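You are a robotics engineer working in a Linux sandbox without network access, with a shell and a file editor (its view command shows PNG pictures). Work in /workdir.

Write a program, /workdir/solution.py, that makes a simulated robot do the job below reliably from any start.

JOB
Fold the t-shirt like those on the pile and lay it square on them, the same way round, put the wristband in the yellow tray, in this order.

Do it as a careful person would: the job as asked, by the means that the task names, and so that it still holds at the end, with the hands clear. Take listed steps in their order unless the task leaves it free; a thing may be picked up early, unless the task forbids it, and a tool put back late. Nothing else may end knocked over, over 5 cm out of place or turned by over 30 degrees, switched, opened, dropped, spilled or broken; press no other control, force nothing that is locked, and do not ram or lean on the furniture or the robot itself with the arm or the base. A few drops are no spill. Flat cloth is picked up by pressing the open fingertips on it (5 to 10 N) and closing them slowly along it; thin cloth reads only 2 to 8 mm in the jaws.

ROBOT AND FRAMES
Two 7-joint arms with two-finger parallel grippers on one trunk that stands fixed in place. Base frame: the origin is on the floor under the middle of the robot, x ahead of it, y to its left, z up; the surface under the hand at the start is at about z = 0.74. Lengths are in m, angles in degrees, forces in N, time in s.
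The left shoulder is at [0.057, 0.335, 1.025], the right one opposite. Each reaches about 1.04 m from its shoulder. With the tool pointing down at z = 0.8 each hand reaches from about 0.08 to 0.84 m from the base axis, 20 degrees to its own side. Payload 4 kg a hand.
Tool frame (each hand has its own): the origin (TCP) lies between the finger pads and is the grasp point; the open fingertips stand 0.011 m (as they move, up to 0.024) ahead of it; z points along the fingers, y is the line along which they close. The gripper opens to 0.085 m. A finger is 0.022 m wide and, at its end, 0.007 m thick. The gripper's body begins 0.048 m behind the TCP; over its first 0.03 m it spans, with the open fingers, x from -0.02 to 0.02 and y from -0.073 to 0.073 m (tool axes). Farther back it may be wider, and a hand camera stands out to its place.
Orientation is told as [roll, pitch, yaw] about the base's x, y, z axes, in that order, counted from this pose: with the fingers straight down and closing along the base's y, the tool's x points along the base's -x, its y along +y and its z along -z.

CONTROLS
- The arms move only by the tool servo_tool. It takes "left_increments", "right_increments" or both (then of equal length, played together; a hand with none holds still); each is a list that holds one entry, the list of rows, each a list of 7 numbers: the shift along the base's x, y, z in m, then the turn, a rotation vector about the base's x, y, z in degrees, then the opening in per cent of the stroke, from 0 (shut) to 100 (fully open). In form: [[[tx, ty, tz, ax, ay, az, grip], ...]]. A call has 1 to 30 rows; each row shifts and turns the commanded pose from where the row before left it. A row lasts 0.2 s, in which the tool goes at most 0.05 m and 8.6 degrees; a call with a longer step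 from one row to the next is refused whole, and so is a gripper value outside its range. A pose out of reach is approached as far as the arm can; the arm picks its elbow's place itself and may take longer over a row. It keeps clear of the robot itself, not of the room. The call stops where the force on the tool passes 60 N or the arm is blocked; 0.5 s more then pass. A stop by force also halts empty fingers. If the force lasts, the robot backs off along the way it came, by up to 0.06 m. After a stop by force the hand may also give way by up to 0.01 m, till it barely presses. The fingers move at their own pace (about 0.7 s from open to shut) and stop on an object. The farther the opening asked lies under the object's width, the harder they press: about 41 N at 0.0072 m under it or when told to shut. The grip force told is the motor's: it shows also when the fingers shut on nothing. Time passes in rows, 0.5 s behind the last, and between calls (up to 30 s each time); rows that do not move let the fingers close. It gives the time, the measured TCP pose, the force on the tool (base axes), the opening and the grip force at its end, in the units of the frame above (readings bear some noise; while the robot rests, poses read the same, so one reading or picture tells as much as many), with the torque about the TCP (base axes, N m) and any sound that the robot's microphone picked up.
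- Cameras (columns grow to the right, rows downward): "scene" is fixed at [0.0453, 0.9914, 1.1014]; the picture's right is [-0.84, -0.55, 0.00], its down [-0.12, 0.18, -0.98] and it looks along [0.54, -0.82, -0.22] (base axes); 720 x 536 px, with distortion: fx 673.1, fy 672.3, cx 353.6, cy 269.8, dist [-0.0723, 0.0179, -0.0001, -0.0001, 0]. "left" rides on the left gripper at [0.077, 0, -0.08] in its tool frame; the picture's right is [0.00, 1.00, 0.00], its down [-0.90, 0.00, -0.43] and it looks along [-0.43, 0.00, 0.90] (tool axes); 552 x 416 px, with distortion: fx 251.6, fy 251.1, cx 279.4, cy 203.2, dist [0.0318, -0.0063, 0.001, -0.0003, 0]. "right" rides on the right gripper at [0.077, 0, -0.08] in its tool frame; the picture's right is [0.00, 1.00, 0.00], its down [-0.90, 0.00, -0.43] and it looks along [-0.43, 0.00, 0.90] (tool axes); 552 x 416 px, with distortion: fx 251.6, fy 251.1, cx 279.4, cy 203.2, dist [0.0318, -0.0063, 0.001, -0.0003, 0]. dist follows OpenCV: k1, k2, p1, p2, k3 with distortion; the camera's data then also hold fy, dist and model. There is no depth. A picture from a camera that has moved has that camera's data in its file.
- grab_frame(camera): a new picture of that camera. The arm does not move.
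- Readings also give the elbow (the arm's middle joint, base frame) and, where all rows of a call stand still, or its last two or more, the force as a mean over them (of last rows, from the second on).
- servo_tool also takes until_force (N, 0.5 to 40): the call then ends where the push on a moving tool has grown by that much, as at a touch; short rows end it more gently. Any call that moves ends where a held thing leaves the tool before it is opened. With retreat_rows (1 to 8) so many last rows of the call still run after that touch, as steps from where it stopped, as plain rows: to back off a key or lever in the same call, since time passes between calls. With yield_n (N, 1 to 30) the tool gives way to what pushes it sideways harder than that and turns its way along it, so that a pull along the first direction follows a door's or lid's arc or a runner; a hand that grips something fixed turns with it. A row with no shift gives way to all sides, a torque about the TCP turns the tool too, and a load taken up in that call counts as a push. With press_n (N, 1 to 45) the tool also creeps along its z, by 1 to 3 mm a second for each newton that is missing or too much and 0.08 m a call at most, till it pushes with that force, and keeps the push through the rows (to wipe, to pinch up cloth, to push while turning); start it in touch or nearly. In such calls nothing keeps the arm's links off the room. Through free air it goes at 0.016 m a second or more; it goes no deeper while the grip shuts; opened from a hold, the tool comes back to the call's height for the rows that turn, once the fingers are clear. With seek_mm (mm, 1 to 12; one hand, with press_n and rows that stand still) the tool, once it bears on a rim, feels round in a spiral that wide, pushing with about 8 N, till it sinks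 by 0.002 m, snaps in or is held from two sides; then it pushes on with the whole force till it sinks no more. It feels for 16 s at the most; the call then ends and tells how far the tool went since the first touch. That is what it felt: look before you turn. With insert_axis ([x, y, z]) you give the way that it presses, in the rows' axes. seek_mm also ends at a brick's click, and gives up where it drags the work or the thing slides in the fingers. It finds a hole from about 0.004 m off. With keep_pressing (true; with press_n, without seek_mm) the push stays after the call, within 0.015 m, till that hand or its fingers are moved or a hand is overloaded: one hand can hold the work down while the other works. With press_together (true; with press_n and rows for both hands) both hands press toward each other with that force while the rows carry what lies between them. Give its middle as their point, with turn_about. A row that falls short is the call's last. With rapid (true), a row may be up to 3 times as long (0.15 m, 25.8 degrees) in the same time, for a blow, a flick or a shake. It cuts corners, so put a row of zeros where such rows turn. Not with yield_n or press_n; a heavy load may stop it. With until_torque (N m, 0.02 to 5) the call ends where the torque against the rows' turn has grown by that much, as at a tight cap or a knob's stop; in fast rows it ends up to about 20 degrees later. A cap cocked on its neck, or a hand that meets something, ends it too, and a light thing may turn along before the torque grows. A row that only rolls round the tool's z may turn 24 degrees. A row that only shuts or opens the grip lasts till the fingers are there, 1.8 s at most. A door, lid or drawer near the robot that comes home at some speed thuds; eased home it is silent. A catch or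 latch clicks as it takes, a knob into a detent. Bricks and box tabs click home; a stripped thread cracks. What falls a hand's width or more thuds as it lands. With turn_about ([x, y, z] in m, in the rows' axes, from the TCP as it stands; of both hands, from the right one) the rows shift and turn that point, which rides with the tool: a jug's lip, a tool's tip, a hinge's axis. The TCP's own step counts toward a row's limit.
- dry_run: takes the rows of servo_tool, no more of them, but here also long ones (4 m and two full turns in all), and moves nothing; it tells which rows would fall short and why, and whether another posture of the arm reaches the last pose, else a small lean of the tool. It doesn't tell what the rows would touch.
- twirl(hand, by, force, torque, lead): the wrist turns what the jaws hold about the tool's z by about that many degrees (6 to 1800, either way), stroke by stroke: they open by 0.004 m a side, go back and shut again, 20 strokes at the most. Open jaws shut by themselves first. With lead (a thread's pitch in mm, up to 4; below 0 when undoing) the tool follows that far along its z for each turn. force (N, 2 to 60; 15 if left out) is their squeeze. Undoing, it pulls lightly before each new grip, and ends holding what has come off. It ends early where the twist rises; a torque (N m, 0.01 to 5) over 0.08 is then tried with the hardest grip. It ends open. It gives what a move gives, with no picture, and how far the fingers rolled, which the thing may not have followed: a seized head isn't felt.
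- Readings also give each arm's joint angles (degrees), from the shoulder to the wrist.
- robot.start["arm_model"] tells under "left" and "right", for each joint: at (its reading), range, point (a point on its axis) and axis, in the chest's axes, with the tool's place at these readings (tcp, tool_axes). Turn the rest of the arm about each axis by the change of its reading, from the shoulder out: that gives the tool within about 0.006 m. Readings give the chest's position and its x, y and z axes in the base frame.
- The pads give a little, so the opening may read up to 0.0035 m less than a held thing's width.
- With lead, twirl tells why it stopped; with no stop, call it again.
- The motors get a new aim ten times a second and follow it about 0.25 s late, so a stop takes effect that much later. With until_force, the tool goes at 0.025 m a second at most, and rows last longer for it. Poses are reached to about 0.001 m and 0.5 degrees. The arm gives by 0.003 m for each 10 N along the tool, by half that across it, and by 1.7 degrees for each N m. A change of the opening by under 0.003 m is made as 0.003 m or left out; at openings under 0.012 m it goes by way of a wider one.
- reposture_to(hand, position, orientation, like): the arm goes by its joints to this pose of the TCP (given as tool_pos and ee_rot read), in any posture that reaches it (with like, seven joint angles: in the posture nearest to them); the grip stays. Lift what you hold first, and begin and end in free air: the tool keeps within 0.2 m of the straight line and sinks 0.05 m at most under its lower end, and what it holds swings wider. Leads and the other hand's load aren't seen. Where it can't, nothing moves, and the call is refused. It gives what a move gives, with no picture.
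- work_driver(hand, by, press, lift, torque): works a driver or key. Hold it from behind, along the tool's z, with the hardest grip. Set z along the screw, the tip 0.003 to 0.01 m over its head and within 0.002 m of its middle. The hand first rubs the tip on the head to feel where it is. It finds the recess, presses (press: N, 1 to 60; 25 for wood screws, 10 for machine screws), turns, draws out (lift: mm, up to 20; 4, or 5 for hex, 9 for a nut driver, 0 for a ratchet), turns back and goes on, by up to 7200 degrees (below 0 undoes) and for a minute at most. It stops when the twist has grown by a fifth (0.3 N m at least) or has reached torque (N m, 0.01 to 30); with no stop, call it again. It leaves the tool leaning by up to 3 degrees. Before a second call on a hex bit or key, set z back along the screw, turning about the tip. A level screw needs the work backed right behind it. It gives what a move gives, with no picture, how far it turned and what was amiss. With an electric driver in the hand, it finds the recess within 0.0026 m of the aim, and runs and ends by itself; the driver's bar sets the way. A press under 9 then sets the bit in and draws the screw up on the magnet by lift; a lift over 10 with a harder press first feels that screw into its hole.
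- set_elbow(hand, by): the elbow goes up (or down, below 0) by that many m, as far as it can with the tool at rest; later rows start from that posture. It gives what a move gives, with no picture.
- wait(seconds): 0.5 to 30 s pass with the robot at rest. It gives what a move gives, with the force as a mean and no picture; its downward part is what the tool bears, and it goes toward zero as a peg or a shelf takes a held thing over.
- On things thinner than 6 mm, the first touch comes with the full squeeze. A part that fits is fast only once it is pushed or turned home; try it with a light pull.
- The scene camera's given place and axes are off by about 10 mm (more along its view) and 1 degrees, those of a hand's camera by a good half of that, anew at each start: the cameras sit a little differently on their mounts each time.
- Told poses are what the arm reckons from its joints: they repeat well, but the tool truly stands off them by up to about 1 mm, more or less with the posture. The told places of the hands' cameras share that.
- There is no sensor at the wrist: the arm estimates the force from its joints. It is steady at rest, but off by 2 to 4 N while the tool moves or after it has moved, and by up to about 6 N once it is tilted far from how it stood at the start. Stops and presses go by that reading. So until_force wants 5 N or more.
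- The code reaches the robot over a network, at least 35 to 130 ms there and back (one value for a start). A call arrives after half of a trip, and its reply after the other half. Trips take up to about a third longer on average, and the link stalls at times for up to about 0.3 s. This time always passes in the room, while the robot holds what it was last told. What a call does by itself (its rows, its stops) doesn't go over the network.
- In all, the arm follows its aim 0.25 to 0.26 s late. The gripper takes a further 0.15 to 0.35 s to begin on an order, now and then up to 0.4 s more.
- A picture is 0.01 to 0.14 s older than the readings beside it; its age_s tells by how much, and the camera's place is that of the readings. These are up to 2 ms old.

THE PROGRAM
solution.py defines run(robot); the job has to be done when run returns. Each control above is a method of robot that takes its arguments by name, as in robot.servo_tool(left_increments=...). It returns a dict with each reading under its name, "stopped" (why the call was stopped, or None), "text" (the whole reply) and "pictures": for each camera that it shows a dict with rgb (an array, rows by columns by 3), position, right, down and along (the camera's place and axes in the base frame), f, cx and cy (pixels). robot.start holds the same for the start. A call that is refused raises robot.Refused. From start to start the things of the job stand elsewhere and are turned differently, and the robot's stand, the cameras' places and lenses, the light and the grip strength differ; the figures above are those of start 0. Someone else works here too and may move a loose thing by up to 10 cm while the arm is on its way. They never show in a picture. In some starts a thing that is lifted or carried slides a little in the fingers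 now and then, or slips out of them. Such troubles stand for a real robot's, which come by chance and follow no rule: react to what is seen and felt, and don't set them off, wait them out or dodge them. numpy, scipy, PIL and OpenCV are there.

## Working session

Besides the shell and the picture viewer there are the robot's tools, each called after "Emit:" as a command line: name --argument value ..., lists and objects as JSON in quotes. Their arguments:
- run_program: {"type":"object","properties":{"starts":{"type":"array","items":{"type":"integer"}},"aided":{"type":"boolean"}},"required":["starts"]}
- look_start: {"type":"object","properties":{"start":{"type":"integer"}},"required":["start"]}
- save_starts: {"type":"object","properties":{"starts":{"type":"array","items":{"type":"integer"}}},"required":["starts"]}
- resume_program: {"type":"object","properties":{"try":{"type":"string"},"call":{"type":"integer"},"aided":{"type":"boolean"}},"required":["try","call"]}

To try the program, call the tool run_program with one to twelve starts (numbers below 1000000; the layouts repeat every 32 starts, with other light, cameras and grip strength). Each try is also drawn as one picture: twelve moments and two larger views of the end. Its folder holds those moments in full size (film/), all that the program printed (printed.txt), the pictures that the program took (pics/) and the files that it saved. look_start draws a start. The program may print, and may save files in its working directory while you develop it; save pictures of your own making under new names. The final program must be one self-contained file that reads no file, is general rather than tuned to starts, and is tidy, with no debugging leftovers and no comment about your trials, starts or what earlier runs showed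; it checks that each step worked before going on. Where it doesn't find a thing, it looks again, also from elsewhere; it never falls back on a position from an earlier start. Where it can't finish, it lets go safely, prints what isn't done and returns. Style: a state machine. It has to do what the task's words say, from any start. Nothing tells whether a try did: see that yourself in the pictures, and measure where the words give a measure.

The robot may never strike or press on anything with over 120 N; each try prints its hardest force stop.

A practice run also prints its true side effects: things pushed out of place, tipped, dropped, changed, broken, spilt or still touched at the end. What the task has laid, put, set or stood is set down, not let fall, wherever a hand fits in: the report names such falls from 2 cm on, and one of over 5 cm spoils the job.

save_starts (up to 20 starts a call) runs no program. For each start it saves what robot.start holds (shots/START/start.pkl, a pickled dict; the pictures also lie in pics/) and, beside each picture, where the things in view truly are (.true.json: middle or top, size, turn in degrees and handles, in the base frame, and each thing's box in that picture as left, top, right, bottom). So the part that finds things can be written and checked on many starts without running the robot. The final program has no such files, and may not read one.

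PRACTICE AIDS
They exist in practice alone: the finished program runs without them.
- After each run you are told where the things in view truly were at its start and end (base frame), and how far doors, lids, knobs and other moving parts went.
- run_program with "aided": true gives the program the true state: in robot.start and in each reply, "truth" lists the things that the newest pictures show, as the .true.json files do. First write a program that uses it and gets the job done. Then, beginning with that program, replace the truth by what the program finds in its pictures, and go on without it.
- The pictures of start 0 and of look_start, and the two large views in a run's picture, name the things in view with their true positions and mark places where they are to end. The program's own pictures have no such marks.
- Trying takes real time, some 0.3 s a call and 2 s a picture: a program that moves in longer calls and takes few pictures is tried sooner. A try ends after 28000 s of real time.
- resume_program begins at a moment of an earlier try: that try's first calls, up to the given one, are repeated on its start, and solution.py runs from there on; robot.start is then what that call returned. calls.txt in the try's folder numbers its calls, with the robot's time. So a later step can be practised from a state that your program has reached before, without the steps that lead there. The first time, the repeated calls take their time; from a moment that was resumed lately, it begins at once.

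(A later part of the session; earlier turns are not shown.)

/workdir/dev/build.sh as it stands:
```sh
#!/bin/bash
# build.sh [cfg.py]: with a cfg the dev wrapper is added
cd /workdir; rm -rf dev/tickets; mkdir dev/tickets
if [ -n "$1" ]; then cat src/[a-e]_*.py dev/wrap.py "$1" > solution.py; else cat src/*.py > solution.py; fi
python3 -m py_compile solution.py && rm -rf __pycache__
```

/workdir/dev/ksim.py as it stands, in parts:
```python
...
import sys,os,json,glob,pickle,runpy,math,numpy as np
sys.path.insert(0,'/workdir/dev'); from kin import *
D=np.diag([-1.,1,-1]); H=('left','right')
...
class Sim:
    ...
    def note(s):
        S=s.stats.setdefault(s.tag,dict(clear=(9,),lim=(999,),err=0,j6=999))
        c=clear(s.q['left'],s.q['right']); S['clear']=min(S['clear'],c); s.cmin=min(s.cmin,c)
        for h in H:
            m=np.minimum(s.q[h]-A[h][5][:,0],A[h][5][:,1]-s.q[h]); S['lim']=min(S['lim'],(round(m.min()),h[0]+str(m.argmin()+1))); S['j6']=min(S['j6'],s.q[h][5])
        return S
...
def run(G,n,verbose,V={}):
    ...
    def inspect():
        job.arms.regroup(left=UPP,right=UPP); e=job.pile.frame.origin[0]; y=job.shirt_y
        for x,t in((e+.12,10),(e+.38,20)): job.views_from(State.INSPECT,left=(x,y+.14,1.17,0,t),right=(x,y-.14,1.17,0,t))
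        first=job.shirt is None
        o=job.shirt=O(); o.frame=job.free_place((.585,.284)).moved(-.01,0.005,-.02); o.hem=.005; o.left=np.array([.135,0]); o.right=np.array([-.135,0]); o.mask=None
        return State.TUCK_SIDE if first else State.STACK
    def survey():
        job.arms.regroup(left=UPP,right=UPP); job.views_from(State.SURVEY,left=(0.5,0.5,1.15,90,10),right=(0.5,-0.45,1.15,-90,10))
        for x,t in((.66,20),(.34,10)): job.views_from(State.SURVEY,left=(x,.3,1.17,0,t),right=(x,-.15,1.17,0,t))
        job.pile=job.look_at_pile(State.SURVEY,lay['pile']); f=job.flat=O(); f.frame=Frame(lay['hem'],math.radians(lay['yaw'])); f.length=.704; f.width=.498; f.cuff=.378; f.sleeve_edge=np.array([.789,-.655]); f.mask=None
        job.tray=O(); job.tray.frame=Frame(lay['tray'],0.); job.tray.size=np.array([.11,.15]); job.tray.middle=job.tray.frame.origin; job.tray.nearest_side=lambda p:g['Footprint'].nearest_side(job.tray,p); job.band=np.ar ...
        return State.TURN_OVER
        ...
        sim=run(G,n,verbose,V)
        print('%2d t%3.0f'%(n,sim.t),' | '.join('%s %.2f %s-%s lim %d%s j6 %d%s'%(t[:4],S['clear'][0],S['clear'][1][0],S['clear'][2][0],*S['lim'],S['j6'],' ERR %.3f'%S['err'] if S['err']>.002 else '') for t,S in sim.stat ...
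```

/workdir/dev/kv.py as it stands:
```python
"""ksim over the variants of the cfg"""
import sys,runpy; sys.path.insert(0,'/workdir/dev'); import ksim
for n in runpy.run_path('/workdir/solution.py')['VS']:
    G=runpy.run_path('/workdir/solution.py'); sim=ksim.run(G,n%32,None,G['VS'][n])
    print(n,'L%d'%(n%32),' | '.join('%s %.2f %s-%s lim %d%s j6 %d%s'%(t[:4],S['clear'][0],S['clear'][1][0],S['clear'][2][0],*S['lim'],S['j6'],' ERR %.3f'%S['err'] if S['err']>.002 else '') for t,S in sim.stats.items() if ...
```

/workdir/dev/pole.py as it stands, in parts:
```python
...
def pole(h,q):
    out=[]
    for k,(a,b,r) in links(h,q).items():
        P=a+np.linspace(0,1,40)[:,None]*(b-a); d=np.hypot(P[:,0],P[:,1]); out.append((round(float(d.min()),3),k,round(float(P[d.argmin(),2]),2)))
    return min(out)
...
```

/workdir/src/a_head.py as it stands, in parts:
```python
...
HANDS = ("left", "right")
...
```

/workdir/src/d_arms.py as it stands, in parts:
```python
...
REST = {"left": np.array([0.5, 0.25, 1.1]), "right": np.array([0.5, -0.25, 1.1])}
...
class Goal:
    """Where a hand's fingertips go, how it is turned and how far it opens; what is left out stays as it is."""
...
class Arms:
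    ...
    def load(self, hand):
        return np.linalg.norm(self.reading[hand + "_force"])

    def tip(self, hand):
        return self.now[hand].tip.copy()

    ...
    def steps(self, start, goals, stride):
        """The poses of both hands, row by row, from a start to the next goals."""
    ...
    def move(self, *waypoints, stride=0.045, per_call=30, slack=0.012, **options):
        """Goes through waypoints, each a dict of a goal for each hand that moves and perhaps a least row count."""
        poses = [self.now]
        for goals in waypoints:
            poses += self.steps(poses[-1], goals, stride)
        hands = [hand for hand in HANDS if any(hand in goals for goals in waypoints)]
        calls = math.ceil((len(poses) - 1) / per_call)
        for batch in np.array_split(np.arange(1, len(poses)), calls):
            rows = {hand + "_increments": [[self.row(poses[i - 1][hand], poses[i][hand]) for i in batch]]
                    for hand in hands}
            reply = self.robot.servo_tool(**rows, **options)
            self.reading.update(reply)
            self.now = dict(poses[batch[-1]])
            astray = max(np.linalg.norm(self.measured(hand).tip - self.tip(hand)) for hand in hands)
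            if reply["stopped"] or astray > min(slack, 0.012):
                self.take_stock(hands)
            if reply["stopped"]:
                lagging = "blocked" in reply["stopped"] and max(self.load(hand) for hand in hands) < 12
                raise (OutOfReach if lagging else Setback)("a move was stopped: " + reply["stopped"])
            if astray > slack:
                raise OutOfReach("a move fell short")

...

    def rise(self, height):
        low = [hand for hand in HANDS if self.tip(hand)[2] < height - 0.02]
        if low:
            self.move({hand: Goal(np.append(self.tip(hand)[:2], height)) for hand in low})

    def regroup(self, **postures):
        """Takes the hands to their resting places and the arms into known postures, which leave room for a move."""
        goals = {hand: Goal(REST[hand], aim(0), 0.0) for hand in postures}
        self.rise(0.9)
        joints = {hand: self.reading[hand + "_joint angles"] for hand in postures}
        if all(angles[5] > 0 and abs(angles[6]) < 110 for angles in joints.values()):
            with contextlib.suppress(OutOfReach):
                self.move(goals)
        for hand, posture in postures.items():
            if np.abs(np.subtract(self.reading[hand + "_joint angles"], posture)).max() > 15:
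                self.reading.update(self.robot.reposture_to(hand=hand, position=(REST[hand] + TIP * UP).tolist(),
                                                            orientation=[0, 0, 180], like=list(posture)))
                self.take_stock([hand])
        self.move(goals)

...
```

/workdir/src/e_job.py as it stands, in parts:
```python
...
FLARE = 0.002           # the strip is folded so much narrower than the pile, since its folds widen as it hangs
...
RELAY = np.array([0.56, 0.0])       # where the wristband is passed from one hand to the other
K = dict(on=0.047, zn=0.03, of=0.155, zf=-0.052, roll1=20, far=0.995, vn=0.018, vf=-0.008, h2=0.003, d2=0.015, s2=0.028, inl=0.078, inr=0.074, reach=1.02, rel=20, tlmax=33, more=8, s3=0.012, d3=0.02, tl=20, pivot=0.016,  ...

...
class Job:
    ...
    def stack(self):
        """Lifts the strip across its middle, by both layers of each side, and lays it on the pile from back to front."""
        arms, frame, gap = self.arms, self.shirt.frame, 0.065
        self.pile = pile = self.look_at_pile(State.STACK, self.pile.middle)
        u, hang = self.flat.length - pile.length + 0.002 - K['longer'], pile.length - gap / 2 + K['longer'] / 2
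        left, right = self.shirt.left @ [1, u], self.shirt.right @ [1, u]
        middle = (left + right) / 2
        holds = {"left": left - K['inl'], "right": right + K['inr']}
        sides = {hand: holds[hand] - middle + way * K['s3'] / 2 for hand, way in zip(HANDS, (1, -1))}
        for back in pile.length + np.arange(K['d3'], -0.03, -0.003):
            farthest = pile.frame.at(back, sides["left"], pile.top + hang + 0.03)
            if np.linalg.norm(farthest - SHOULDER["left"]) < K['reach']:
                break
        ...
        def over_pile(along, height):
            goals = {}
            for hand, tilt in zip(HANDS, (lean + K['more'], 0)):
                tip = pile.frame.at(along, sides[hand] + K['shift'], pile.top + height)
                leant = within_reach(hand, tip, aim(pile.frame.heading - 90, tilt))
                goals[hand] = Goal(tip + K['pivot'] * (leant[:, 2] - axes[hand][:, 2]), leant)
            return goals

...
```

```bash
cd /workdir; python3 - <<'E'
p='src/e_job.py'; s=open(p).read()
s=s.replace("longer=0.01, shift=0.004, two=0.0049)","longer=0.018, shift=0.003)").replace("e3=0.002","e3=0.005").replace(" more=8,","")
s=s.replace("pile.length - gap / 2 + K['longer'] / 2","pile.length - gap / 2 + K['longer'] - 0.005")
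s=s.replace("(lean + K['more'], 0)","(lean, 0)")
open(p,'w').write(s)
p='src/d_arms.py'; s=open(p).read()
old=s[s.index("    def rise(self, height):"):s.index("    def regroup(")]
new='''    def rise(self, height):
        """Lifts the hands that are lower; if they cannot go straight up, they also head for their resting places."""
        def way_up(part):
            return {hand: Goal(np.append((self.tip(hand) + part * (REST[hand] - self.tip(hand)))[:2], height))
                    for hand in HANDS if self.tip(hand)[2] < height - 0.02}

        try:
            self.move(way_up(0))
        except OutOfReach:
            self.move(way_up(0.3))

'''
s=s.replace(old,new)
s=s.replace('''        poses = [self.now]
        for goals in waypoints:
            poses += self.steps(poses[-1], goals, stride)
        hands = [hand for hand in HANDS if any(hand in goals for goals in waypoints)]
''','''        hands = [hand for hand in HANDS if any(hand in goals for goals in waypoints)]
        if not hands:
            return
        poses = [self.now]
        for goals in waypoints:
            poses += self.steps(poses[-1], goals, stride)
''')
open(p,'w').write(s)
E
cat > dev/cfg.py <<'E'
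SCANS=('scan_pile',)
A=dict(FLARE=-.012); B=dict(FLARE=-.022,inr=.072)
VS={646:A,670:B,661:A,643:B,650:A,665:B,652:A,657:B,649:B,642:B,653:A,644:A}
def VARIANT(n): return VS[n]
E
sed -i 's/job.half_width=.135/job.half_width=(.275-g["FLARE"])\/2/; s/o.left=np.array(\[.135,0\]); o.right=np.array(\[-.135,0\])/o.left=np.array([job.half_width-.006,0]); o.right=-o.left/' dev/ksim.py
sed -i "s/if t in('stack','band')/if t in('turn_over','tuck_side','stack')/" dev/kv.py
dev/build.sh dev/cfg.py;  timeout 500 python3 dev/kv.py 2>&1 | cut -c1-150; python3 - <<'E'
import pickle
L=pickle.load(open('/workdir/dev/layouts.pkl','rb'))
for n in range(32): l=L[n]; print(n,[round(x,2) for x in l['pile']],round(l['pile_yaw']),'hem',[round(x,2) for x in l['hem']],round(l['yaw'],1),end=' || ' if n%2==0 else '\n')
E
```

```text
646 L6 turn 0.01 w-u lim 15r6 j6 34 | tuck 0.09 w-u lim 8l4 j6 -11 | stac 0.04 c-w lim 3r6 j6 14
670 L30 turn 0.02 w-u lim 9l4 j6 23 | tuck 0.13 w-u lim 7l4 j6 -3 | stac 0.05 c-w lim 7r6 j6 14
661 L21 turn 0.02 w-u lim 10l4 j6 23 | tuck 0.13 w-u lim 8l4 j6 -2 | stac 0.04 c-w lim 6r6 j6 16
643 L3 turn 0.03 f-u lim 15r6 j6 34 | tuck 0.08 w-u lim 8l4 j6 -11 | stac 0.05 c-w lim 3r6 j6 23
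650 L10 turn 0.07 f-u lim 7l4 j6 25 | tuck 0.14 w-u lim 8l4 j6 0 | stac 0.01 c-w lim 6r6 j6 28
665 L25 turn 0.07 f-u lim 7l4 j6 24 | tuck 0.13 w-u lim 8l4 j6 1 | stac 0.02 c-w lim 7r4 j6 29
652 L12 turn 0.08 f-u lim 9l4 j6 23 | tuck 0.14 w-u lim 8l4 j6 0 | stac 0.01 c-w lim 3r6 j6 27
657 L17 turn 0.08 f-u lim 15l4 j6 27 | tuck 0.13 w-u lim 7l4 j6 -1 | stac 0.03 c-w lim 4r6 j6 24
649 L9 turn 0.07 f-u lim 10l4 j6 23 | tuck 0.12 w-u lim 7l4 j6 -4 | stac 0.02 c-w lim 4r6 j6 25
642 L2 turn 0.04 w-u lim 7l4 j6 25 | tuck 0.13 w-u lim 8l4 j6 1 | stac 0.02 w-u lim 6r6 j6 20
653 L13 turn 0.03 f-u lim 15r6 j6 33 | tuck 0.09 w-u lim 8l4 j6 -11 | stac 0.04 c-w lim 3r6 j6 27
644 L4 turn 0.08 f-u lim 15r6 j6 31 | tuck 0.13 w-u lim 7l4 j6 -3 | stac 0.01 c-w lim 4r6 j6 24
0 [0.43, -0.52] 1 hem [np.float64(0.23), np.float64(0.02)] -0.1 || 1 [0.38, -0.52] 1 hem [np.float64(0.18), np.float64(0.02)] -0.1
2 [0.38, -0.57] 1 hem [np.float64(0.21), np.float64(0.01)] 1.6 || 3 [0.48, -0.52] 1 hem [np.float64(0.28), np.float64(0.02)] -0.1
4 [0.43, -0.41] 3 hem [np.float64(0.19), np.float64(0.17)] -2.3 || 5 [0.38, -0.52] 1 hem [np.float64(0.2), np.float64(0.05)] -0.7
6 [0.48, -0.57] 3 hem [np.float64(0.28), np.float64(-0.03)] -0.1 || 7 [0.38, -0.52] 1 hem [np.float64(0.18), np.float64(0.02)] -0.1
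8 [0.37, -0.47] 1 hem [np.float64(0.18), np.float64(0.02)] -0.1 || 9 [0.43, -0.37] 1 hem [np.float64(0.24), np.float64(0.22)] -1.9
10 [0.38, -0.42] 1 hem [np.float64(0.21), np.float64(0.15)] 0.4 || 11 [0.43, -0.42] 1 hem [np.float64(0.23), np.float64(0.14)] 2.1
12 [0.43, -0.34] 1 hem [np.float64(0.23), np.float64(0.17)] -0.1 || 13 [0.48, -0.48] 3 hem [np.float64(0.3), np.float64(0.08)] -2.5
14 [0.38, -0.52] 1 hem [np.float64(0.18), np.float64(0.02)] -0.1 || 15 [0.43, -0.42] 1 hem [np.float64(0.24), np.float64(0.17)] -2.1
16 [0.38, -0.5] 1 hem [np.float64(0.18), np.float64(0.02)] -0.1 || 17 [0.42, -0.44] 1 hem [np.float64(0.2), np.float64(0.13)] -2.6
18 [0.38, -0.47] 1 hem [np.float64(0.18), np.float64(0.07)] -0.1 || 19 [0.38, -0.47] 1 hem [np.float64(0.18), np.float64(0.07)] -0.1
20 [0.37, -0.45] 1 hem [np.float64(0.19), np.float64(0.1)] 0.8 || 21 [0.42, -0.57] 1 hem [np.float64(0.23), np.float64(-0.03)] -0.1
22 [0.43, -0.47] 1 hem [np.float64(0.23), np.float64(0.07)] -0.1 || 23 [0.38, -0.52] 1 hem [np.float64(0.18), np.float64(0.02)] -0.1
24 [0.43, -0.48] 3 hem [np.float64(0.23), np.float64(0.07)] -0.1 || 25 [0.38, -0.37] 1 hem [np.float64(0.17), np.float64(0.19)] 2.2
26 [0.42, -0.45] 1 hem [np.float64(0.23), np.float64(0.13)] 1.3 || 27 [0.37, -0.45] 1 hem [np.float64(0.18), np.float64(0.07)] -0.1
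28 [0.38, -0.52] 1 hem [np.float64(0.21), np.float64(0.08)] -1.3 || 29 [0.42, -0.42] 1 hem [np.float64(0.22), np.float64(0.2)] -1.0
30 [0.42, -0.58] 1 hem [np.float64(0.23), np.float64(-0.03)] -0.1 || 31 [0.47, -0.45] 3 hem [np.float64(0.28), np.float64(0.07)] -0.1
```

```bash
cd /workdir; python3 - <<'E'
p='dev/ksim.py'; s=open(p).read()
s=s.replace("from kin import *","from kin import *; from pole import pole").replace("err=0,j6=999))","err=0,j6=999,pole=9))").replace("S['j6']=min(S['j6'],s.q[h][5])","S['j6']=min(S['j6'],s.q[h][5]); S['pole']=min(S['pole'],pole(h,s.q[h])[0])")
s=s.replace("""' | '.join('%s %.2f %s-%s lim %d%s j6 %d%s'%(t[:4],S['clear'][0],S['clear'][1][0],S['clear'][2][0],*S['lim'],S['j6'],' ERR %.3f'%S['err'] if S['err']>.002 else '') for t,S in sim.stats.items()))""","""' | '.join('%s %.2f %s-%s lim %d%s j6 %d P%.2f%s'%(t[:4],S['clear'][0],S['clear'][1][0],S['clear'][2][0],*S['lim'],S['j6'],S['pole'],' ERR %.3f'%S['err'] if S['err']>.002 else '') for t,S in sim.stats.items() if t not in('look','band')))""")
open(p,'w').write(s)
E
(python3 dev/ksim.py -none "FLARE=-.016" 0 1 2 3 4 5 6 8 9 10 11 12 13 > /tmp/a.txt &  python3 dev/ksim.py -none "FLARE=-.016" 15 16 17 18 20 21 22 24 25 26 27 28 29 30 31 > /tmp/b.txt; wait); cat /tmp/a.txt /tmp/b.txt
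```

```text
 0 t172 turn 0.05 w-u lim 11l4 j6 24 P0.26 | tuck 0.12 w-u lim 7l4 j6 -3 P0.23 | stac 0.04 c-w lim 6r6 j6 28 P0.22
 1 t174 turn 0.06 w-u lim 7l4 j6 25 P0.21 | tuck 0.14 w-u lim 8l4 j6 0 P0.20 | stac 0.03 w-u lim 3r6 j6 21 P0.19
 2 t178 turn 0.04 w-u lim 7l4 j6 25 P0.20 | tuck 0.14 w-u lim 8l4 j6 1 P0.20 | stac 0.02 w-u lim 5r6 j6 20 P0.18
 3 t174 turn 0.04 f-u lim 15r6 j6 34 P0.25 | tuck 0.08 w-u lim 8l4 j6 -11 P0.27 | stac 0.04 c-w lim 3r6 j6 22 P0.24
 4 t169 turn 0.08 f-u lim 15r6 j6 31 P0.27 | tuck 0.12 w-u lim 7l4 j6 -3 P0.24 | stac 0.01 c-w lim 4r6 j6 24 P0.24
 5 t174 turn 0.07 f-u lim 7l4 j6 25 P0.20 | tuck 0.14 w-u lim 8l4 j6 0 P0.20 | stac 0.03 w-u lim 3r6 j6 21 P0.19
 6 t176 turn 0.01 w-u lim 15r6 j6 34 P0.25 | tuck 0.08 w-u lim 8l4 j6 -11 P0.27 | stac 0.04 c-w lim 3r6 j6 14 P0.21
 8 t172 turn 0.06 w-u lim 7l4 j6 25 P0.20 | tuck 0.13 w-u lim 8l4 j6 1 P0.20 | stac 0.02 c-w lim 3r6 j6 24 P0.20
 9 t167 turn 0.07 f-u lim 10l4 j6 23 P0.26 | tuck 0.12 w-u lim 7l4 j6 -3 P0.23 | stac 0.01 c-w lim 4r6 j6 25 P0.24
10 t169 turn 0.07 f-u lim 7l4 j6 25 P0.20 | tuck 0.14 w-u lim 8l4 j6 1 P0.20 | stac 0.01 c-w lim 6r6 j6 28 P0.21
11 t171 turn 0.07 f-u lim 10l4 j6 23 P0.26 | tuck 0.12 w-u lim 7l4 j6 -3 P0.23 | stac 0.01 c-w lim 4r6 j6 24 P0.24
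12 t167 turn 0.08 f-u lim 9l4 j6 23 P0.26 | tuck 0.14 w-u lim 8l4 j6 0 P0.23 | stac 0.01 c-w lim 3r6 j6 27 P0.24
13 t173 turn 0.03 f-u lim 15r6 j6 33 P0.25 | tuck 0.08 w-u lim 8l4 j6 -11 P0.26 | stac 0.04 c-w lim 3r6 j6 27 P0.24
15 t169 turn 0.07 f-u lim 11l4 j6 24 P0.26 | tuck 0.12 w-u lim 7l4 j6 -3 P0.23 | stac 0.01 c-w lim 4r6 j6 24 P0.24
16 t174 turn 0.06 w-u lim 7l4 j6 25 P0.21 | tuck 0.14 w-u lim 8l4 j6 1 P0.20 | stac 0.03 w-u lim 2r6 j6 22 P0.20
17 t172 turn 0.09 f-u lim 15l4 j6 27 P0.27 | tuck 0.13 w-u lim 8l4 j6 0 P0.23 | stac 0.02 c-w lim 4r6 j6 25 P0.23
18 t171 turn 0.07 f-u lim 7l4 j6 25 P0.21 | tuck 0.14 w-u lim 8l4 j6 0 P0.20 | stac 0.02 c-w lim 3r6 j6 24 P0.21
20 t171 turn 0.07 f-u lim 7l4 j6 26 P0.20 | tuck 0.14 w-u lim 8l4 j6 2 P0.20 | stac 0.02 c-w lim 5r6 j6 25 P0.21
21 t176 turn 0.02 w-u lim 10l4 j6 23 P0.25 | tuck 0.13 w-u lim 8l4 j6 -1 P0.23 | stac 0.04 c-w lim 6r6 j6 16 P0.20
22 t171 turn 0.07 f-u lim 11l4 j6 24 P0.26 | tuck 0.12 w-u lim 7l4 j6 -3 P0.23 | stac 0.03 c-w lim 6r6 j6 24 P0.23
24 t171 turn 0.07 f-u lim 10l4 j6 24 P0.26 | tuck 0.12 w-u lim 7l4 j6 -3 P0.23 | stac 0.03 c-w lim 6r6 j6 26 P0.22
25 t169 turn 0.07 f-u lim 7l4 j6 24 P0.21 | tuck 0.14 w-u lim 8l4 j6 0 P0.20 | stac 0.01 c-w lim 7r4 j6 29 P0.20
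26 t173 turn 0.07 f-u lim 9l4 j6 22 P0.25 | tuck 0.13 w-u lim 8l4 j6 -1 P0.23 | stac 0.03 c-w lim 5r6 j6 23 P0.23
27 t171 turn 0.07 f-u lim 7l4 j6 26 P0.20 | tuck 0.13 w-u lim 8l4 j6 1 P0.20 | stac 0.02 c-w lim 5r6 j6 25 P0.21
28 t174 turn 0.07 f-u lim 7l4 j6 25 P0.20 | tuck 0.14 w-u lim 8l4 j6 0 P0.20 | stac 0.03 w-u lim 3r6 j6 21 P0.19
29 t171 turn 0.07 f-u lim 13l4 j6 25 P0.26 | tuck 0.13 w-u lim 8l4 j6 -1 P0.23 | stac 0.02 c-w lim 4r6 j6 24 P0.24
30 t178 turn 0.02 w-u lim 9l4 j6 23 P0.25 | tuck 0.13 w-u lim 8l4 j6 -1 P0.23 | stac 0.04 c-w lim 7r6 j6 14 P0.19
31 t171 turn 0.04 f-u lim 15r6 j6 33 P0.25 | tuck 0.08 w-u lim 8l4 j6 -11 P0.26 | stac 0.03 c-w lim 2r6 j6 27 P0.25
```

Emit:
run_program --starts '[646,670,661,643,650,665,652,657,649,642,653,644]'

```text
start 646: the program ran to its end; ended at 300 s after 186 calls; force stops 0; side effects: none; picture: runs/028_start646/film.png
truly, at the start (base frame, m): blue antistatic t-shirt middle [0.65, -0.03, 0.742], its own corners (two of the hem, then the upper outer ends) [[0.283, -0.279, 0.742], [0.283, 0.219, 0.741], [0.833, 0.332, 0.742], [0.832, -0.392, 0.741]], the middle of its top edge [0.963, -0.03, 0.742], 100% lying open; wristband middle [0.684, 0.442, 0.75], turned 74.0 degrees; yellow tray top [0.745, -0.51, 0.744], turned -90.0 degrees; folded blue t-shirt middle [0.477, -0.568, 0.769], turned -87.0 degrees
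truly, at the end (base frame, m): blue antistatic t-shirt middle [0.472, -0.57, 0.792], its own corners (two of the hem, then the upper outer ends) [[0.602, -0.502, 0.788], [0.609, -0.682, 0.785], [0.566, -0.598, 0.789], [0.567, -0.546, 0.803]], the middle of its top edge [0.641, -0.56, 0.781], 30% lying open; wristband middle [0.745, -0.509, 0.754], turned -24.0 degrees; yellow tray top [0.745, -0.51, 0.744], turned -90.0 degrees
Setback in TAKE_BAND: a finger has landed on something
Setback in PUT_BAND: a move was stopped: stopped in row 4 (right hand): the held thing left the tool; the commanded pose is now the measured one
The job is done.

start 670: the program ran to its end; ended at 244 s after 146 calls; force stops 0; side effects: none; picture: runs/028_start670/film.png
truly, at the start (base frame, m): blue antistatic t-shirt middle [0.6, -0.03, 0.742], its own corners (two of the hem, then the upper outer ends) [[0.233, -0.279, 0.742], [0.233, 0.219, 0.741], [0.783, 0.332, 0.742], [0.782, -0.392, 0.741]], the middle of its top edge [0.913, -0.03, 0.742], 100% lying open; wristband middle [0.627, 0.408, 0.75], turned 15.0 degrees; yellow tray top [0.695, -0.51, 0.744], turned -90.0 degrees
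truly, at the end (base frame, m): blue antistatic t-shirt middle [0.412, -0.575, 0.792], its own corners (two of the hem, then the upper outer ends) [[0.539, -0.491, 0.787], [0.586, -0.687, 0.781], [0.491, -0.626, 0.784], [0.519, -0.534, 0.799]], the middle of its top edge [0.587, -0.584, 0.781], 30% lying open; wristband middle [0.696, -0.511, 0.754], turned -55.0 degrees; yellow tray top [0.695, -0.51, 0.744], turned -90.0 degrees
The job is done.

start 661: the program ran to its end; ended at 258 s after 157 calls; force stops 0; side effects: none; picture: runs/028_start661/film.png
truly, at the start (base frame, m): blue antistatic t-shirt middle [0.6, -0.03, 0.742], its own corners (two of the hem, then the upper outer ends) [[0.233, -0.279, 0.742], [0.233, 0.219, 0.741], [0.783, 0.332, 0.742], [0.782, -0.392, 0.741]], the middle of its top edge [0.913, -0.03, 0.742], 100% lying open; wristband middle [0.619, 0.416, 0.75], turned 150.0 degrees; yellow tray top [0.695, -0.51, 0.744], turned -90.0 degrees; folded blue t-shirt middle [0.427, -0.566, 0.769], turned -89.0 degrees; folded blue t-shirt middle [0.445, -0.573, 0.749], turned -91.0 degrees; yellow tray middle [0.695, -0.51, 0.752], turned -90.0 degrees
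truly, at the end (base frame, m): blue antistatic t-shirt middle [0.425, -0.565, 0.792], its own corners (two of the hem, then the upper outer ends) [[0.565, -0.509, 0.793], [0.58, -0.674, 0.783], [0.506, -0.584, 0.784], [0.532, -0.542, 0.797]], the middle of its top edge [0.605, -0.561, 0.79], 29% lying open; wristband middle [0.699, -0.509, 0.754], turned 88.0 degrees; yellow tray top [0.695, -0.51, 0.744], turned -90.0 degrees
Setback in CHECK_TRAY: the wristband does not show in the tray
The job is done.

start 643: the program ran to its end; ended at 236 s after 144 calls; force stops 0; side effects: none; picture: runs/028_start643/film.png
truly, at the start (base frame, m): blue antistatic t-shirt middle [0.65, 0.02, 0.742], its own corners (two of the hem, then the upper outer ends) [[0.283, -0.229, 0.742], [0.283, 0.269, 0.741], [0.833, 0.382, 0.742], [0.832, -0.342, 0.741]], the middle of its top edge [0.963, 0.02, 0.742], 100% lying open; wristband middle [0.627, 0.593, 0.75], turned 104.0 degrees; yellow tray top [0.745, -0.46, 0.744], turned -90.0 degrees; folded blue t-shirt middle [0.477, -0.516, 0.769], turned -89.0 degrees
truly, at the end (base frame, m): blue antistatic t-shirt middle [0.466, -0.515, 0.79], its own corners (two of the hem, then the upper outer ends) [[0.602, -0.45, 0.788], [0.621, -0.64, 0.781], [0.559, -0.556, 0.784], [0.557, -0.495, 0.797]], the middle of its top edge [0.644, -0.495, 0.781], 31% lying open; wristband middle [0.751, -0.464, 0.754], turned 29.0 degrees; yellow tray top [0.745, -0.46, 0.744], turned -90.0 degrees
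The job is done.

start 650: the program ran to its end; ended at 243 s after 153 calls; force stops 0; side effects: none; picture: runs/028_start650/film.png
truly, at the start (base frame, m): blue antistatic t-shirt middle [0.578, 0.15, 0.742], its own corners (two of the hem, then the upper outer ends) [[0.213, -0.101, 0.742], [0.209, 0.396, 0.742], [0.758, 0.513, 0.741], [0.763, -0.21, 0.741]], the middle of its top edge [0.886, 0.152, 0.742], 100% lying open; wristband middle [0.593, 0.582, 0.75], turned 6.0 degrees; yellow tray top [0.645, -0.36, 0.744], turned -90.0 degrees; folded blue t-shirt middle [0.371, -0.42, 0.769], turned -88.0 degrees; folded blue t-shirt middle [0.389, -0.426, 0.749], turned -91.0 degrees; yellow tray middle [0.645, -0.36, 0.752], turned -90.0 degrees
truly, at the end (base frame, m): blue antistatic t-shirt middle [0.355, -0.418, 0.792], its own corners (two of the hem, then the upper outer ends) [[0.464, -0.343, 0.79], [0.489, -0.494, 0.797], [0.444, -0.46, 0.784], [0.46, -0.405, 0.799]], the middle of its top edge [0.532, -0.411, 0.781], 30% lying open; wristband middle [0.645, -0.36, 0.754], turned -85.0 degrees; yellow tray top [0.645, -0.36, 0.744], turned -90.0 degrees; folded blue t-shirt middle [0.371, -0.42, 0.769], turned -88.0 degrees; yellow tray middle [0.645, -0.36, 0.752], turned -90.0 degrees; folded blue t-shirt middle [0.389, -0.426, 0.749], turned -91.0 degrees
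Setback in STACK: a move was stopped: stopped in row 3 (left hand): the arm was blocked (arm near the robot's body); the commanded pose is now the measured one
The job is done.

start 665: the program ran to its end; ended at 276 s after 165 calls; force stops 0; side effects: none; picture: runs/028_start665/film.png
truly, at the start (base frame, m): blue antistatic t-shirt middle [0.539, 0.206, 0.742], its own corners (two of the hem, then the upper outer ends) [[0.181, -0.055, 0.742], [0.168, 0.441, 0.731], [0.705, 0.571, 0.752], [0.733, -0.148, 0.741]], the middle of its top edge [0.852, 0.218, 0.742], 100% lying open; wristband middle [0.711, 0.605, 0.75], turned -44.0 degrees; yellow tray top [0.645, -0.31, 0.744], turned -90.0 degrees; folded blue t-shirt middle [0.377, -0.366, 0.769], turned -89.0 degrees; yellow tray middle [0.645, -0.31, 0.752], turned -90.0 degrees; folded blue t-shirt middle [0.395, -0.373, 0.749], turned -91.0 degrees
truly, at the end (base frame, m): blue antistatic t-shirt middle [0.365, -0.372, 0.791], its own corners (two of the hem, then the upper outer ends) [[0.486, -0.32, 0.787], [0.513, -0.466, 0.782], [0.454, -0.417, 0.784], [0.475, -0.352, 0.79]], the middle of its top edge [0.549, -0.371, 0.781], 30% lying open; wristband middle [0.643, -0.313, 0.754], turned -148.0 degrees; yellow tray top [0.645, -0.31, 0.744], turned -90.0 degrees; folded blue t-shirt middle [0.377, -0.366, 0.769], turned -89.0 degrees; yellow tray middle [0.645, -0.31, 0.752], turned -90.0 degrees; folded blue t-shirt middle [0.395, -0.373, 0.749], turned -91.0 degrees
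Setback in TAKE_BAND: the wristband is not in the fingers
The job is done.

start 652: the program ran to its end; ended at 228 s after 144 calls; force stops 0; side effects: none; picture: runs/028_start652/film.png
truly, at the start (base frame, m): blue antistatic t-shirt middle [0.6, 0.17, 0.742], its own corners (two of the hem, then the upper outer ends) [[0.233, -0.079, 0.742], [0.233, 0.419, 0.741], [0.783, 0.532, 0.742], [0.782, -0.192, 0.741]], the middle of its top edge [0.913, 0.17, 0.742], 100% lying open; wristband middle [0.617, 0.714, 0.75], turned 97.0 degrees; yellow tray top [0.695, -0.31, 0.744], turned -90.0 degrees; folded blue t-shirt middle [0.426, -0.344, 0.769], turned -89.0 degrees
truly, at the end (base frame, m): blue antistatic t-shirt middle [0.421, -0.341, 0.791], its own corners (two of the hem, then the upper outer ends) [[0.563, -0.262, 0.786], [0.579, -0.44, 0.784], [0.508, -0.361, 0.784], [0.526, -0.337, 0.791]], the middle of its top edge [0.599, -0.336, 0.781], 29% lying open; wristband middle [0.697, -0.307, 0.754], turned 0.0 degrees; yellow tray top [0.695, -0.31, 0.744], turned -90.0 degrees; folded blue t-shirt middle [0.426, -0.344, 0.769], turned -89.0 degrees; folded blue t-shirt middle [0.444, -0.351, 0.749], turned -92.0 degrees; yellow tray middle [0.695, -0.31, 0.752], turned -90.0 degrees
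The job is done.

start 657: the program ran to its end; ended at 237 s after 144 calls; force stops 0; side effects: none; picture: runs/028_start657/film.png
truly, at the start (base frame, m): blue antistatic t-shirt middle [0.566, 0.114, 0.741], its own corners (two of the hem, then the upper outer ends) [[0.214, -0.115, 0.702], [0.216, 0.377, 0.725], [0.764, 0.468, 0.741], [0.731, -0.256, 0.741]], the middle of its top edge [0.878, 0.1, 0.742], 100% lying open; wristband middle [0.691, 0.598, 0.75], turned 48.0 degrees; yellow tray top [0.695, -0.41, 0.744], turned -90.0 degrees; folded blue t-shirt middle [0.42, -0.442, 0.769], turned -89.0 degrees; folded blue t-shirt middle [0.438, -0.449, 0.749], turned -92.0 degrees; yellow tray middle [0.695, -0.41, 0.752], turned -90.0 degrees
truly, at the end (base frame, m): blue antistatic t-shirt middle [0.415, -0.444, 0.792], its own corners (two of the hem, then the upper outer ends) [[0.534, -0.363, 0.785], [0.561, -0.553, 0.781], [0.503, -0.479, 0.786], [0.493, -0.385, 0.794]], the middle of its top edge [0.602, -0.441, 0.781], 31% lying open; wristband middle [0.695, -0.409, 0.754], turned -28.0 degrees; yellow tray top [0.695, -0.41, 0.744], turned -90.0 degrees; folded blue t-shirt middle [0.42, -0.442, 0.769], turned -89.0 degrees; folded blue t-shirt middle [0.438, -0.449, 0.749], turned -92.0 degrees
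The job is done.

start 649: the program ran to its end; ended at 230 s after 144 calls; force stops 0; side effects: none; picture: runs/028_start649/film.png
truly, at the start (base frame, m): blue antistatic t-shirt middle [0.611, 0.209, 0.742], its own corners (two of the hem, then the upper outer ends) [[0.236, -0.027, 0.742], [0.252, 0.47, 0.742], [0.805, 0.565, 0.742], [0.781, -0.158, 0.741]], the middle of its top edge [0.924, 0.199, 0.742], 100% lying open; wristband middle [0.617, 0.583, 0.75], turned -103.0 degrees; yellow tray top [0.695, -0.31, 0.744], turned -90.0 degrees
truly, at the end (base frame, m): blue antistatic t-shirt middle [0.417, -0.363, 0.791], its own corners (two of the hem, then the upper outer ends) [[0.56, -0.269, 0.784], [0.559, -0.49, 0.787], [0.511, -0.414, 0.788], [0.505, -0.32, 0.787]], the middle of its top edge [0.587, -0.341, 0.781], 31% lying open; wristband middle [0.696, -0.308, 0.754], turned 175.0 degrees; yellow tray top [0.695, -0.31, 0.744], turned -90.0 degrees; folded blue t-shirt middle [0.427, -0.366, 0.769], turned -89.0 degrees; folded blue t-shirt middle [0.445, -0.373, 0.749], turned -91.0 degrees; yellow tray middle [0.695, -0.31, 0.752], turned -90.0 degrees
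The job is done.

start 642: the program ran to its end; ended at 240 s after 146 calls; force stops 0; side effects: none; picture: runs/028_start642/film.png
truly, at the start (base frame, m): blue antistatic t-shirt middle [0.586, 0.022, 0.742], its own corners (two of the hem, then the upper outer ends) [[0.226, -0.237, 0.742], [0.212, 0.261, 0.742], [0.759, 0.389, 0.742], [0.779, -0.333, 0.741]], the middle of its top edge [0.891, 0.032, 0.742], 100% lying open; wristband middle [0.463, 0.432, 0.75], turned 4.0 degrees; yellow tray top [0.645, -0.51, 0.744], turned -90.0 degrees; yellow tray middle [0.645, -0.51, 0.752], turned -90.0 degrees; folded blue t-shirt middle [0.377, -0.566, 0.769], turned -89.0 degrees
truly, at the end (base frame, m): blue antistatic t-shirt middle [0.367, -0.567, 0.792], its own corners (two of the hem, then the upper outer ends) [[0.495, -0.506, 0.787], [0.524, -0.65, 0.781], [0.445, -0.591, 0.784], [0.47, -0.528, 0.802]], the middle of its top edge [0.543, -0.571, 0.781], 30% lying open; wristband middle [0.644, -0.511, 0.754], turned -67.0 degrees; yellow tray top [0.645, -0.51, 0.744], turned -90.0 degrees
The job is done.

start 653: the program ran to its end; ended at 247 s after 144 calls; force stops 0; side effects: none; picture: runs/028_start653/film.png
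truly, at the start (base frame, m): blue antistatic t-shirt middle [0.675, 0.065, 0.742], its own corners (two of the hem, then the upper outer ends) [[0.297, -0.167, 0.742], [0.32, 0.33, 0.742], [0.873, 0.418, 0.742], [0.841, -0.304, 0.741]], the middle of its top edge [0.984, 0.052, 0.742], 100% lying open; wristband middle [0.66, 0.443, 0.75], turned -77.0 degrees; yellow tray top [0.745, -0.46, 0.744], turned -90.0 degrees; folded blue t-shirt middle [0.476, -0.484, 0.769], turned -87.0 degrees; folded blue t-shirt middle [0.493, -0.488, 0.749], turned -90.0 degrees; yellow tray middle [0.745, -0.46, 0.752], turned -90.0 degrees
truly, at the end (base frame, m): blue antistatic t-shirt middle [0.468, -0.484, 0.792], its own corners (two of the hem, then the upper outer ends) [[0.611, -0.407, 0.788], [0.634, -0.593, 0.781], [0.541, -0.525, 0.792], [0.558, -0.47, 0.804]], the middle of its top edge [0.644, -0.48, 0.781], 29% lying open; wristband middle [0.744, -0.461, 0.754], turned -140.0 degrees; yellow tray top [0.745, -0.46, 0.744], turned -90.0 degrees; folded blue t-shirt middle [0.476, -0.484, 0.769], turned -87.0 degrees; folded blue t-shirt middle [0.493, -0.488, 0.749], turned -90.0 degrees
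The job is done.

start 644: the program ran to its end; ended at 229 s after 144 calls; force stops 0; side effects: none; picture: runs/028_start644/film.png
truly, at the start (base frame, m): blue antistatic t-shirt middle [0.56, 0.155, 0.741], its own corners (two of the hem, then the upper outer ends) [[0.213, -0.075, 0.697], [0.217, 0.414, 0.716], [0.756, 0.51, 0.741], [0.727, -0.214, 0.741]], the middle of its top edge [0.872, 0.143, 0.742], 100% lying open; wristband middle [0.468, 0.57, 0.75], turned -70.0 degrees; folded blue t-shirt middle [0.429, -0.406, 0.769], turned -87.0 degrees; folded blue t-shirt middle [0.446, -0.41, 0.749], turned -90.0 degrees; yellow tray middle [0.695, -0.36, 0.752], turned -90.0 degrees
truly, at the end (base frame, m): blue antistatic t-shirt middle [0.421, -0.408, 0.792], its own corners (two of the hem, then the upper outer ends) [[0.551, -0.314, 0.783], [0.577, -0.485, 0.783], [0.5, -0.421, 0.784], [0.526, -0.351, 0.8]], the middle of its top edge [0.606, -0.419, 0.781], 30% lying open; wristband middle [0.697, -0.361, 0.754], turned -157.0 degrees; folded blue t-shirt middle [0.429, -0.406, 0.769], turned -87.0 degrees; folded blue t-shirt middle [0.446, -0.41, 0.749], turned -90.0 degrees; yellow tray middle [0.695, -0.36, 0.752], turned -90.0 degrees
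The job is done.
```

```bash
cd /workdir; python3 dev/met.py view/met.png $(ls runs | grep ^028) 2>&1 | tail -15; grep -n "stack" -A2 runs/028_start650/trace.txt | sed -n '22,50p' | cut -c1-260
```

```text
642 L2  in  80  72 w 287 tl 34+32 tr +3 o 6.1 6.8 n1 | L 138 139 144 R 138 143 147 | W 296 out   5   8 hump  16 ev  -2
643 L3  in  79  71 w 284 tl 33+38 tr +7 o 9.6 6.3 n1 | L 141 151 165 R 140 153 150 | W 324 out  15   8 hump  13 ev  11
644 L4  in  79  73 w 275 tl 20+25 tr +1 o 4.7 9.5 n1 | L 134 141 138 R 135 143 144 | W 291 out   5   3 hump  13 ev -13
646 L6  in  78  74 w 280 tl 33+43 tr +8 o 6.4 6.0 n1 | L 142 141 147 R 134 138 152 | W 302 out   6  15 hump  17 ev  -2
649 L9  in  79  72 w 290 tl 20+20 tr +0 o 5.3 7.3 n1 | L 153 150 151 R 141 144 146 | W 302 out   2   3 hump  17 ev   9
650 L10 in  80  74 w 286 tl 20+23 tr +0 o 6.7 6.5 n1 | L 143 147 151 R 138 141 143 | W 294 out   5   3 hump  17 ev   1
652 L12 in  79  75 w 280 tl 20+19 tr +0 o 6.0 6.7 n1 | L 145 142 157 R 131 134 141 | W 299 out  11   8 hump  14 ev   0
653 L13 in  80  74 w 280 tl 34+30 tr +5 o 5.3 6.6 n1 | L 136 141 151 R 135 143 144 | W 300 out   9   8 hump  20 ev  -2
657 L17 in  79  73 w 289 tl 24+26 tr +2 o 6.5 6.5 n1 | L 147 147 153 R 141 144 149 | W 303 out   6   5 hump  15 ev  -1
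661 L21 in  80  75 w 277 tl 33+41 tr +7 o 6.5 7.2 n1 | L 135 138 144 R 132 135 140 | W 288 out   8   6 hump  17 ev   3
665 L25 in  78  74 w 286 tl 20+18 tr +0 o 6.1 5.4 n1 | L 145 141 145 R 135 149 152 | W 299 out   3   5 hump  15 ev  -4
670 L30 in  79  73 w 290 tl 33+43 tr +7 o 7.1 7.1 n1 | L 147 153 163 R 136 140 146 | W 311 out  10   8 hump  19 ev   1
145-     r [0.5015, -0.0753, 0.7942] F [-0.3, 1.2, -0.1] o 0.006 22.6 [  34   44    7   92   -7   44 -116]
146:#75/75 stack n=10 t=137.4 wall=883  
147-     l [0.5061, 0.0728, 1.1698] F [-0.7, 0.2, -1.2] o 0.0067 26.7 [ -8  32 -57  57  11  91  52]
148-     r [0.5019, -0.0814, 1.1712] F [-0.6, 3.0, -1.0] o 0.006 22.6 [  34   29   10   45   -5  107 -118]
149:#76/76 stack n=11 t=141.0 wall=951  
150-     l [0.5635, -0.3306, 1.1664] F [-1.4, 0.8, -1.1] o 0.0065 26.1 [ 40  52 -42  25  26  63  29]
151-     r [0.5732, -0.4862, 1.1725] F [-1.0, 0.1, -0.2] o 0.006 22.2 [-12  35  15  34  -9 111 -68]
152:#77/77 stack n=8 t=143.9 wall=1002  
153-     l [0.5592, -0.3303, 1.1426] F [-0.8, 1.0, -0.1] o 0.0065 26.1 [ 40  53 -42  26  26  64  29]
154-     r [0.5673, -0.487, 1.1462] F [-0.9, 1.2, 0.0] o 0.006 22.4 [-11  32  15  44  -8 104 -67]
155:#78/78 stack n=13 t=147.2 wall=1083  
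156-     l [0.2212, -0.3439, 0.8173] F [1.4, 0.3, 3.1] o 0.0067 27.0 [ 59  56 -31  72  34  40  -8]
157-     r [0.2252, -0.4986, 0.8171] F [1.2, 0.5, 3.1] o 0.0065 22.9 [-33  21  16 138 -12  28 -30]
158:#79/79 stack n=4 t=149.3 wall=1131 stopped in row 3 (left hand): the arm was blocked (arm near the robot's body); the commanded pose is now the measured one left hand out of reach, approached as far as the arm can: row 3 (row 3: the arm would meet the robo
159-     l [0.1974, -0.3435, 0.8148] F [0.0, 1.2, -0.5] o 0.0295 0.6 [ 61  55 -31  74  33  39 -10]
160-     r [0.204, -0.5003, 0.8168] F [-0.4, -0.5, 0.7] o 0.0305 0.1 [-36  22  17 138 -11  30 -27]
161:#81/81 stack n=3 t=152.4 wall=1188  
162-     l [0.2003, -0.3432, 0.9224] F [-0.2, 0.5, 0.3] o 0.0295 0.1 [ 60  48 -35  67  28  52  -6]
163-     r [0.2039, -0.5005, 0.9237] F [-2.2, 0.2, -0.2] o 0.0305 0.1 [-30   5  21 128  -1  56 -36]
--
178:#90/90 stack n=4 t=165.2 wall=1208  
179-     l [0.4994, 0.2489, 1.1246] F [-0.3, 0.4, 0.2] o 0.0 22.8 [ -4  20 -21  69   7  92 -16]
180-     r [0.5007, -0.2503, 1.1238] F [-1.8, -0.2, 0.5] o 0.0 25.5 [  1  19 -14  69   4  92 -14]
181:#91/91 stack n=1 t=166.0 wall=1209  
182-     l [0.4994, 0.249, 1.1246] F [-0.2, 0.4, 0.3] o 0.0 22.9 [ -4  20 -21  69   7  92 -16]
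183-     r [0.5007, -0.2503, 1.1239] F [-1.9, -0.2, 0.6] o 0.0 25.6 [  1  19 -14  69   4  92 -14]
184:#92/92 stack n=6 t=167.9 wall=1210  
185-     r [0.2874, -0.291, 1.2235] F [-1.5, -0.2, -0.5] o 0.0 26.0 [ -7 -17 -10  88  -2  99  -4]
186:#94/94 stack n=3 t=169.4 wall=1213  
```

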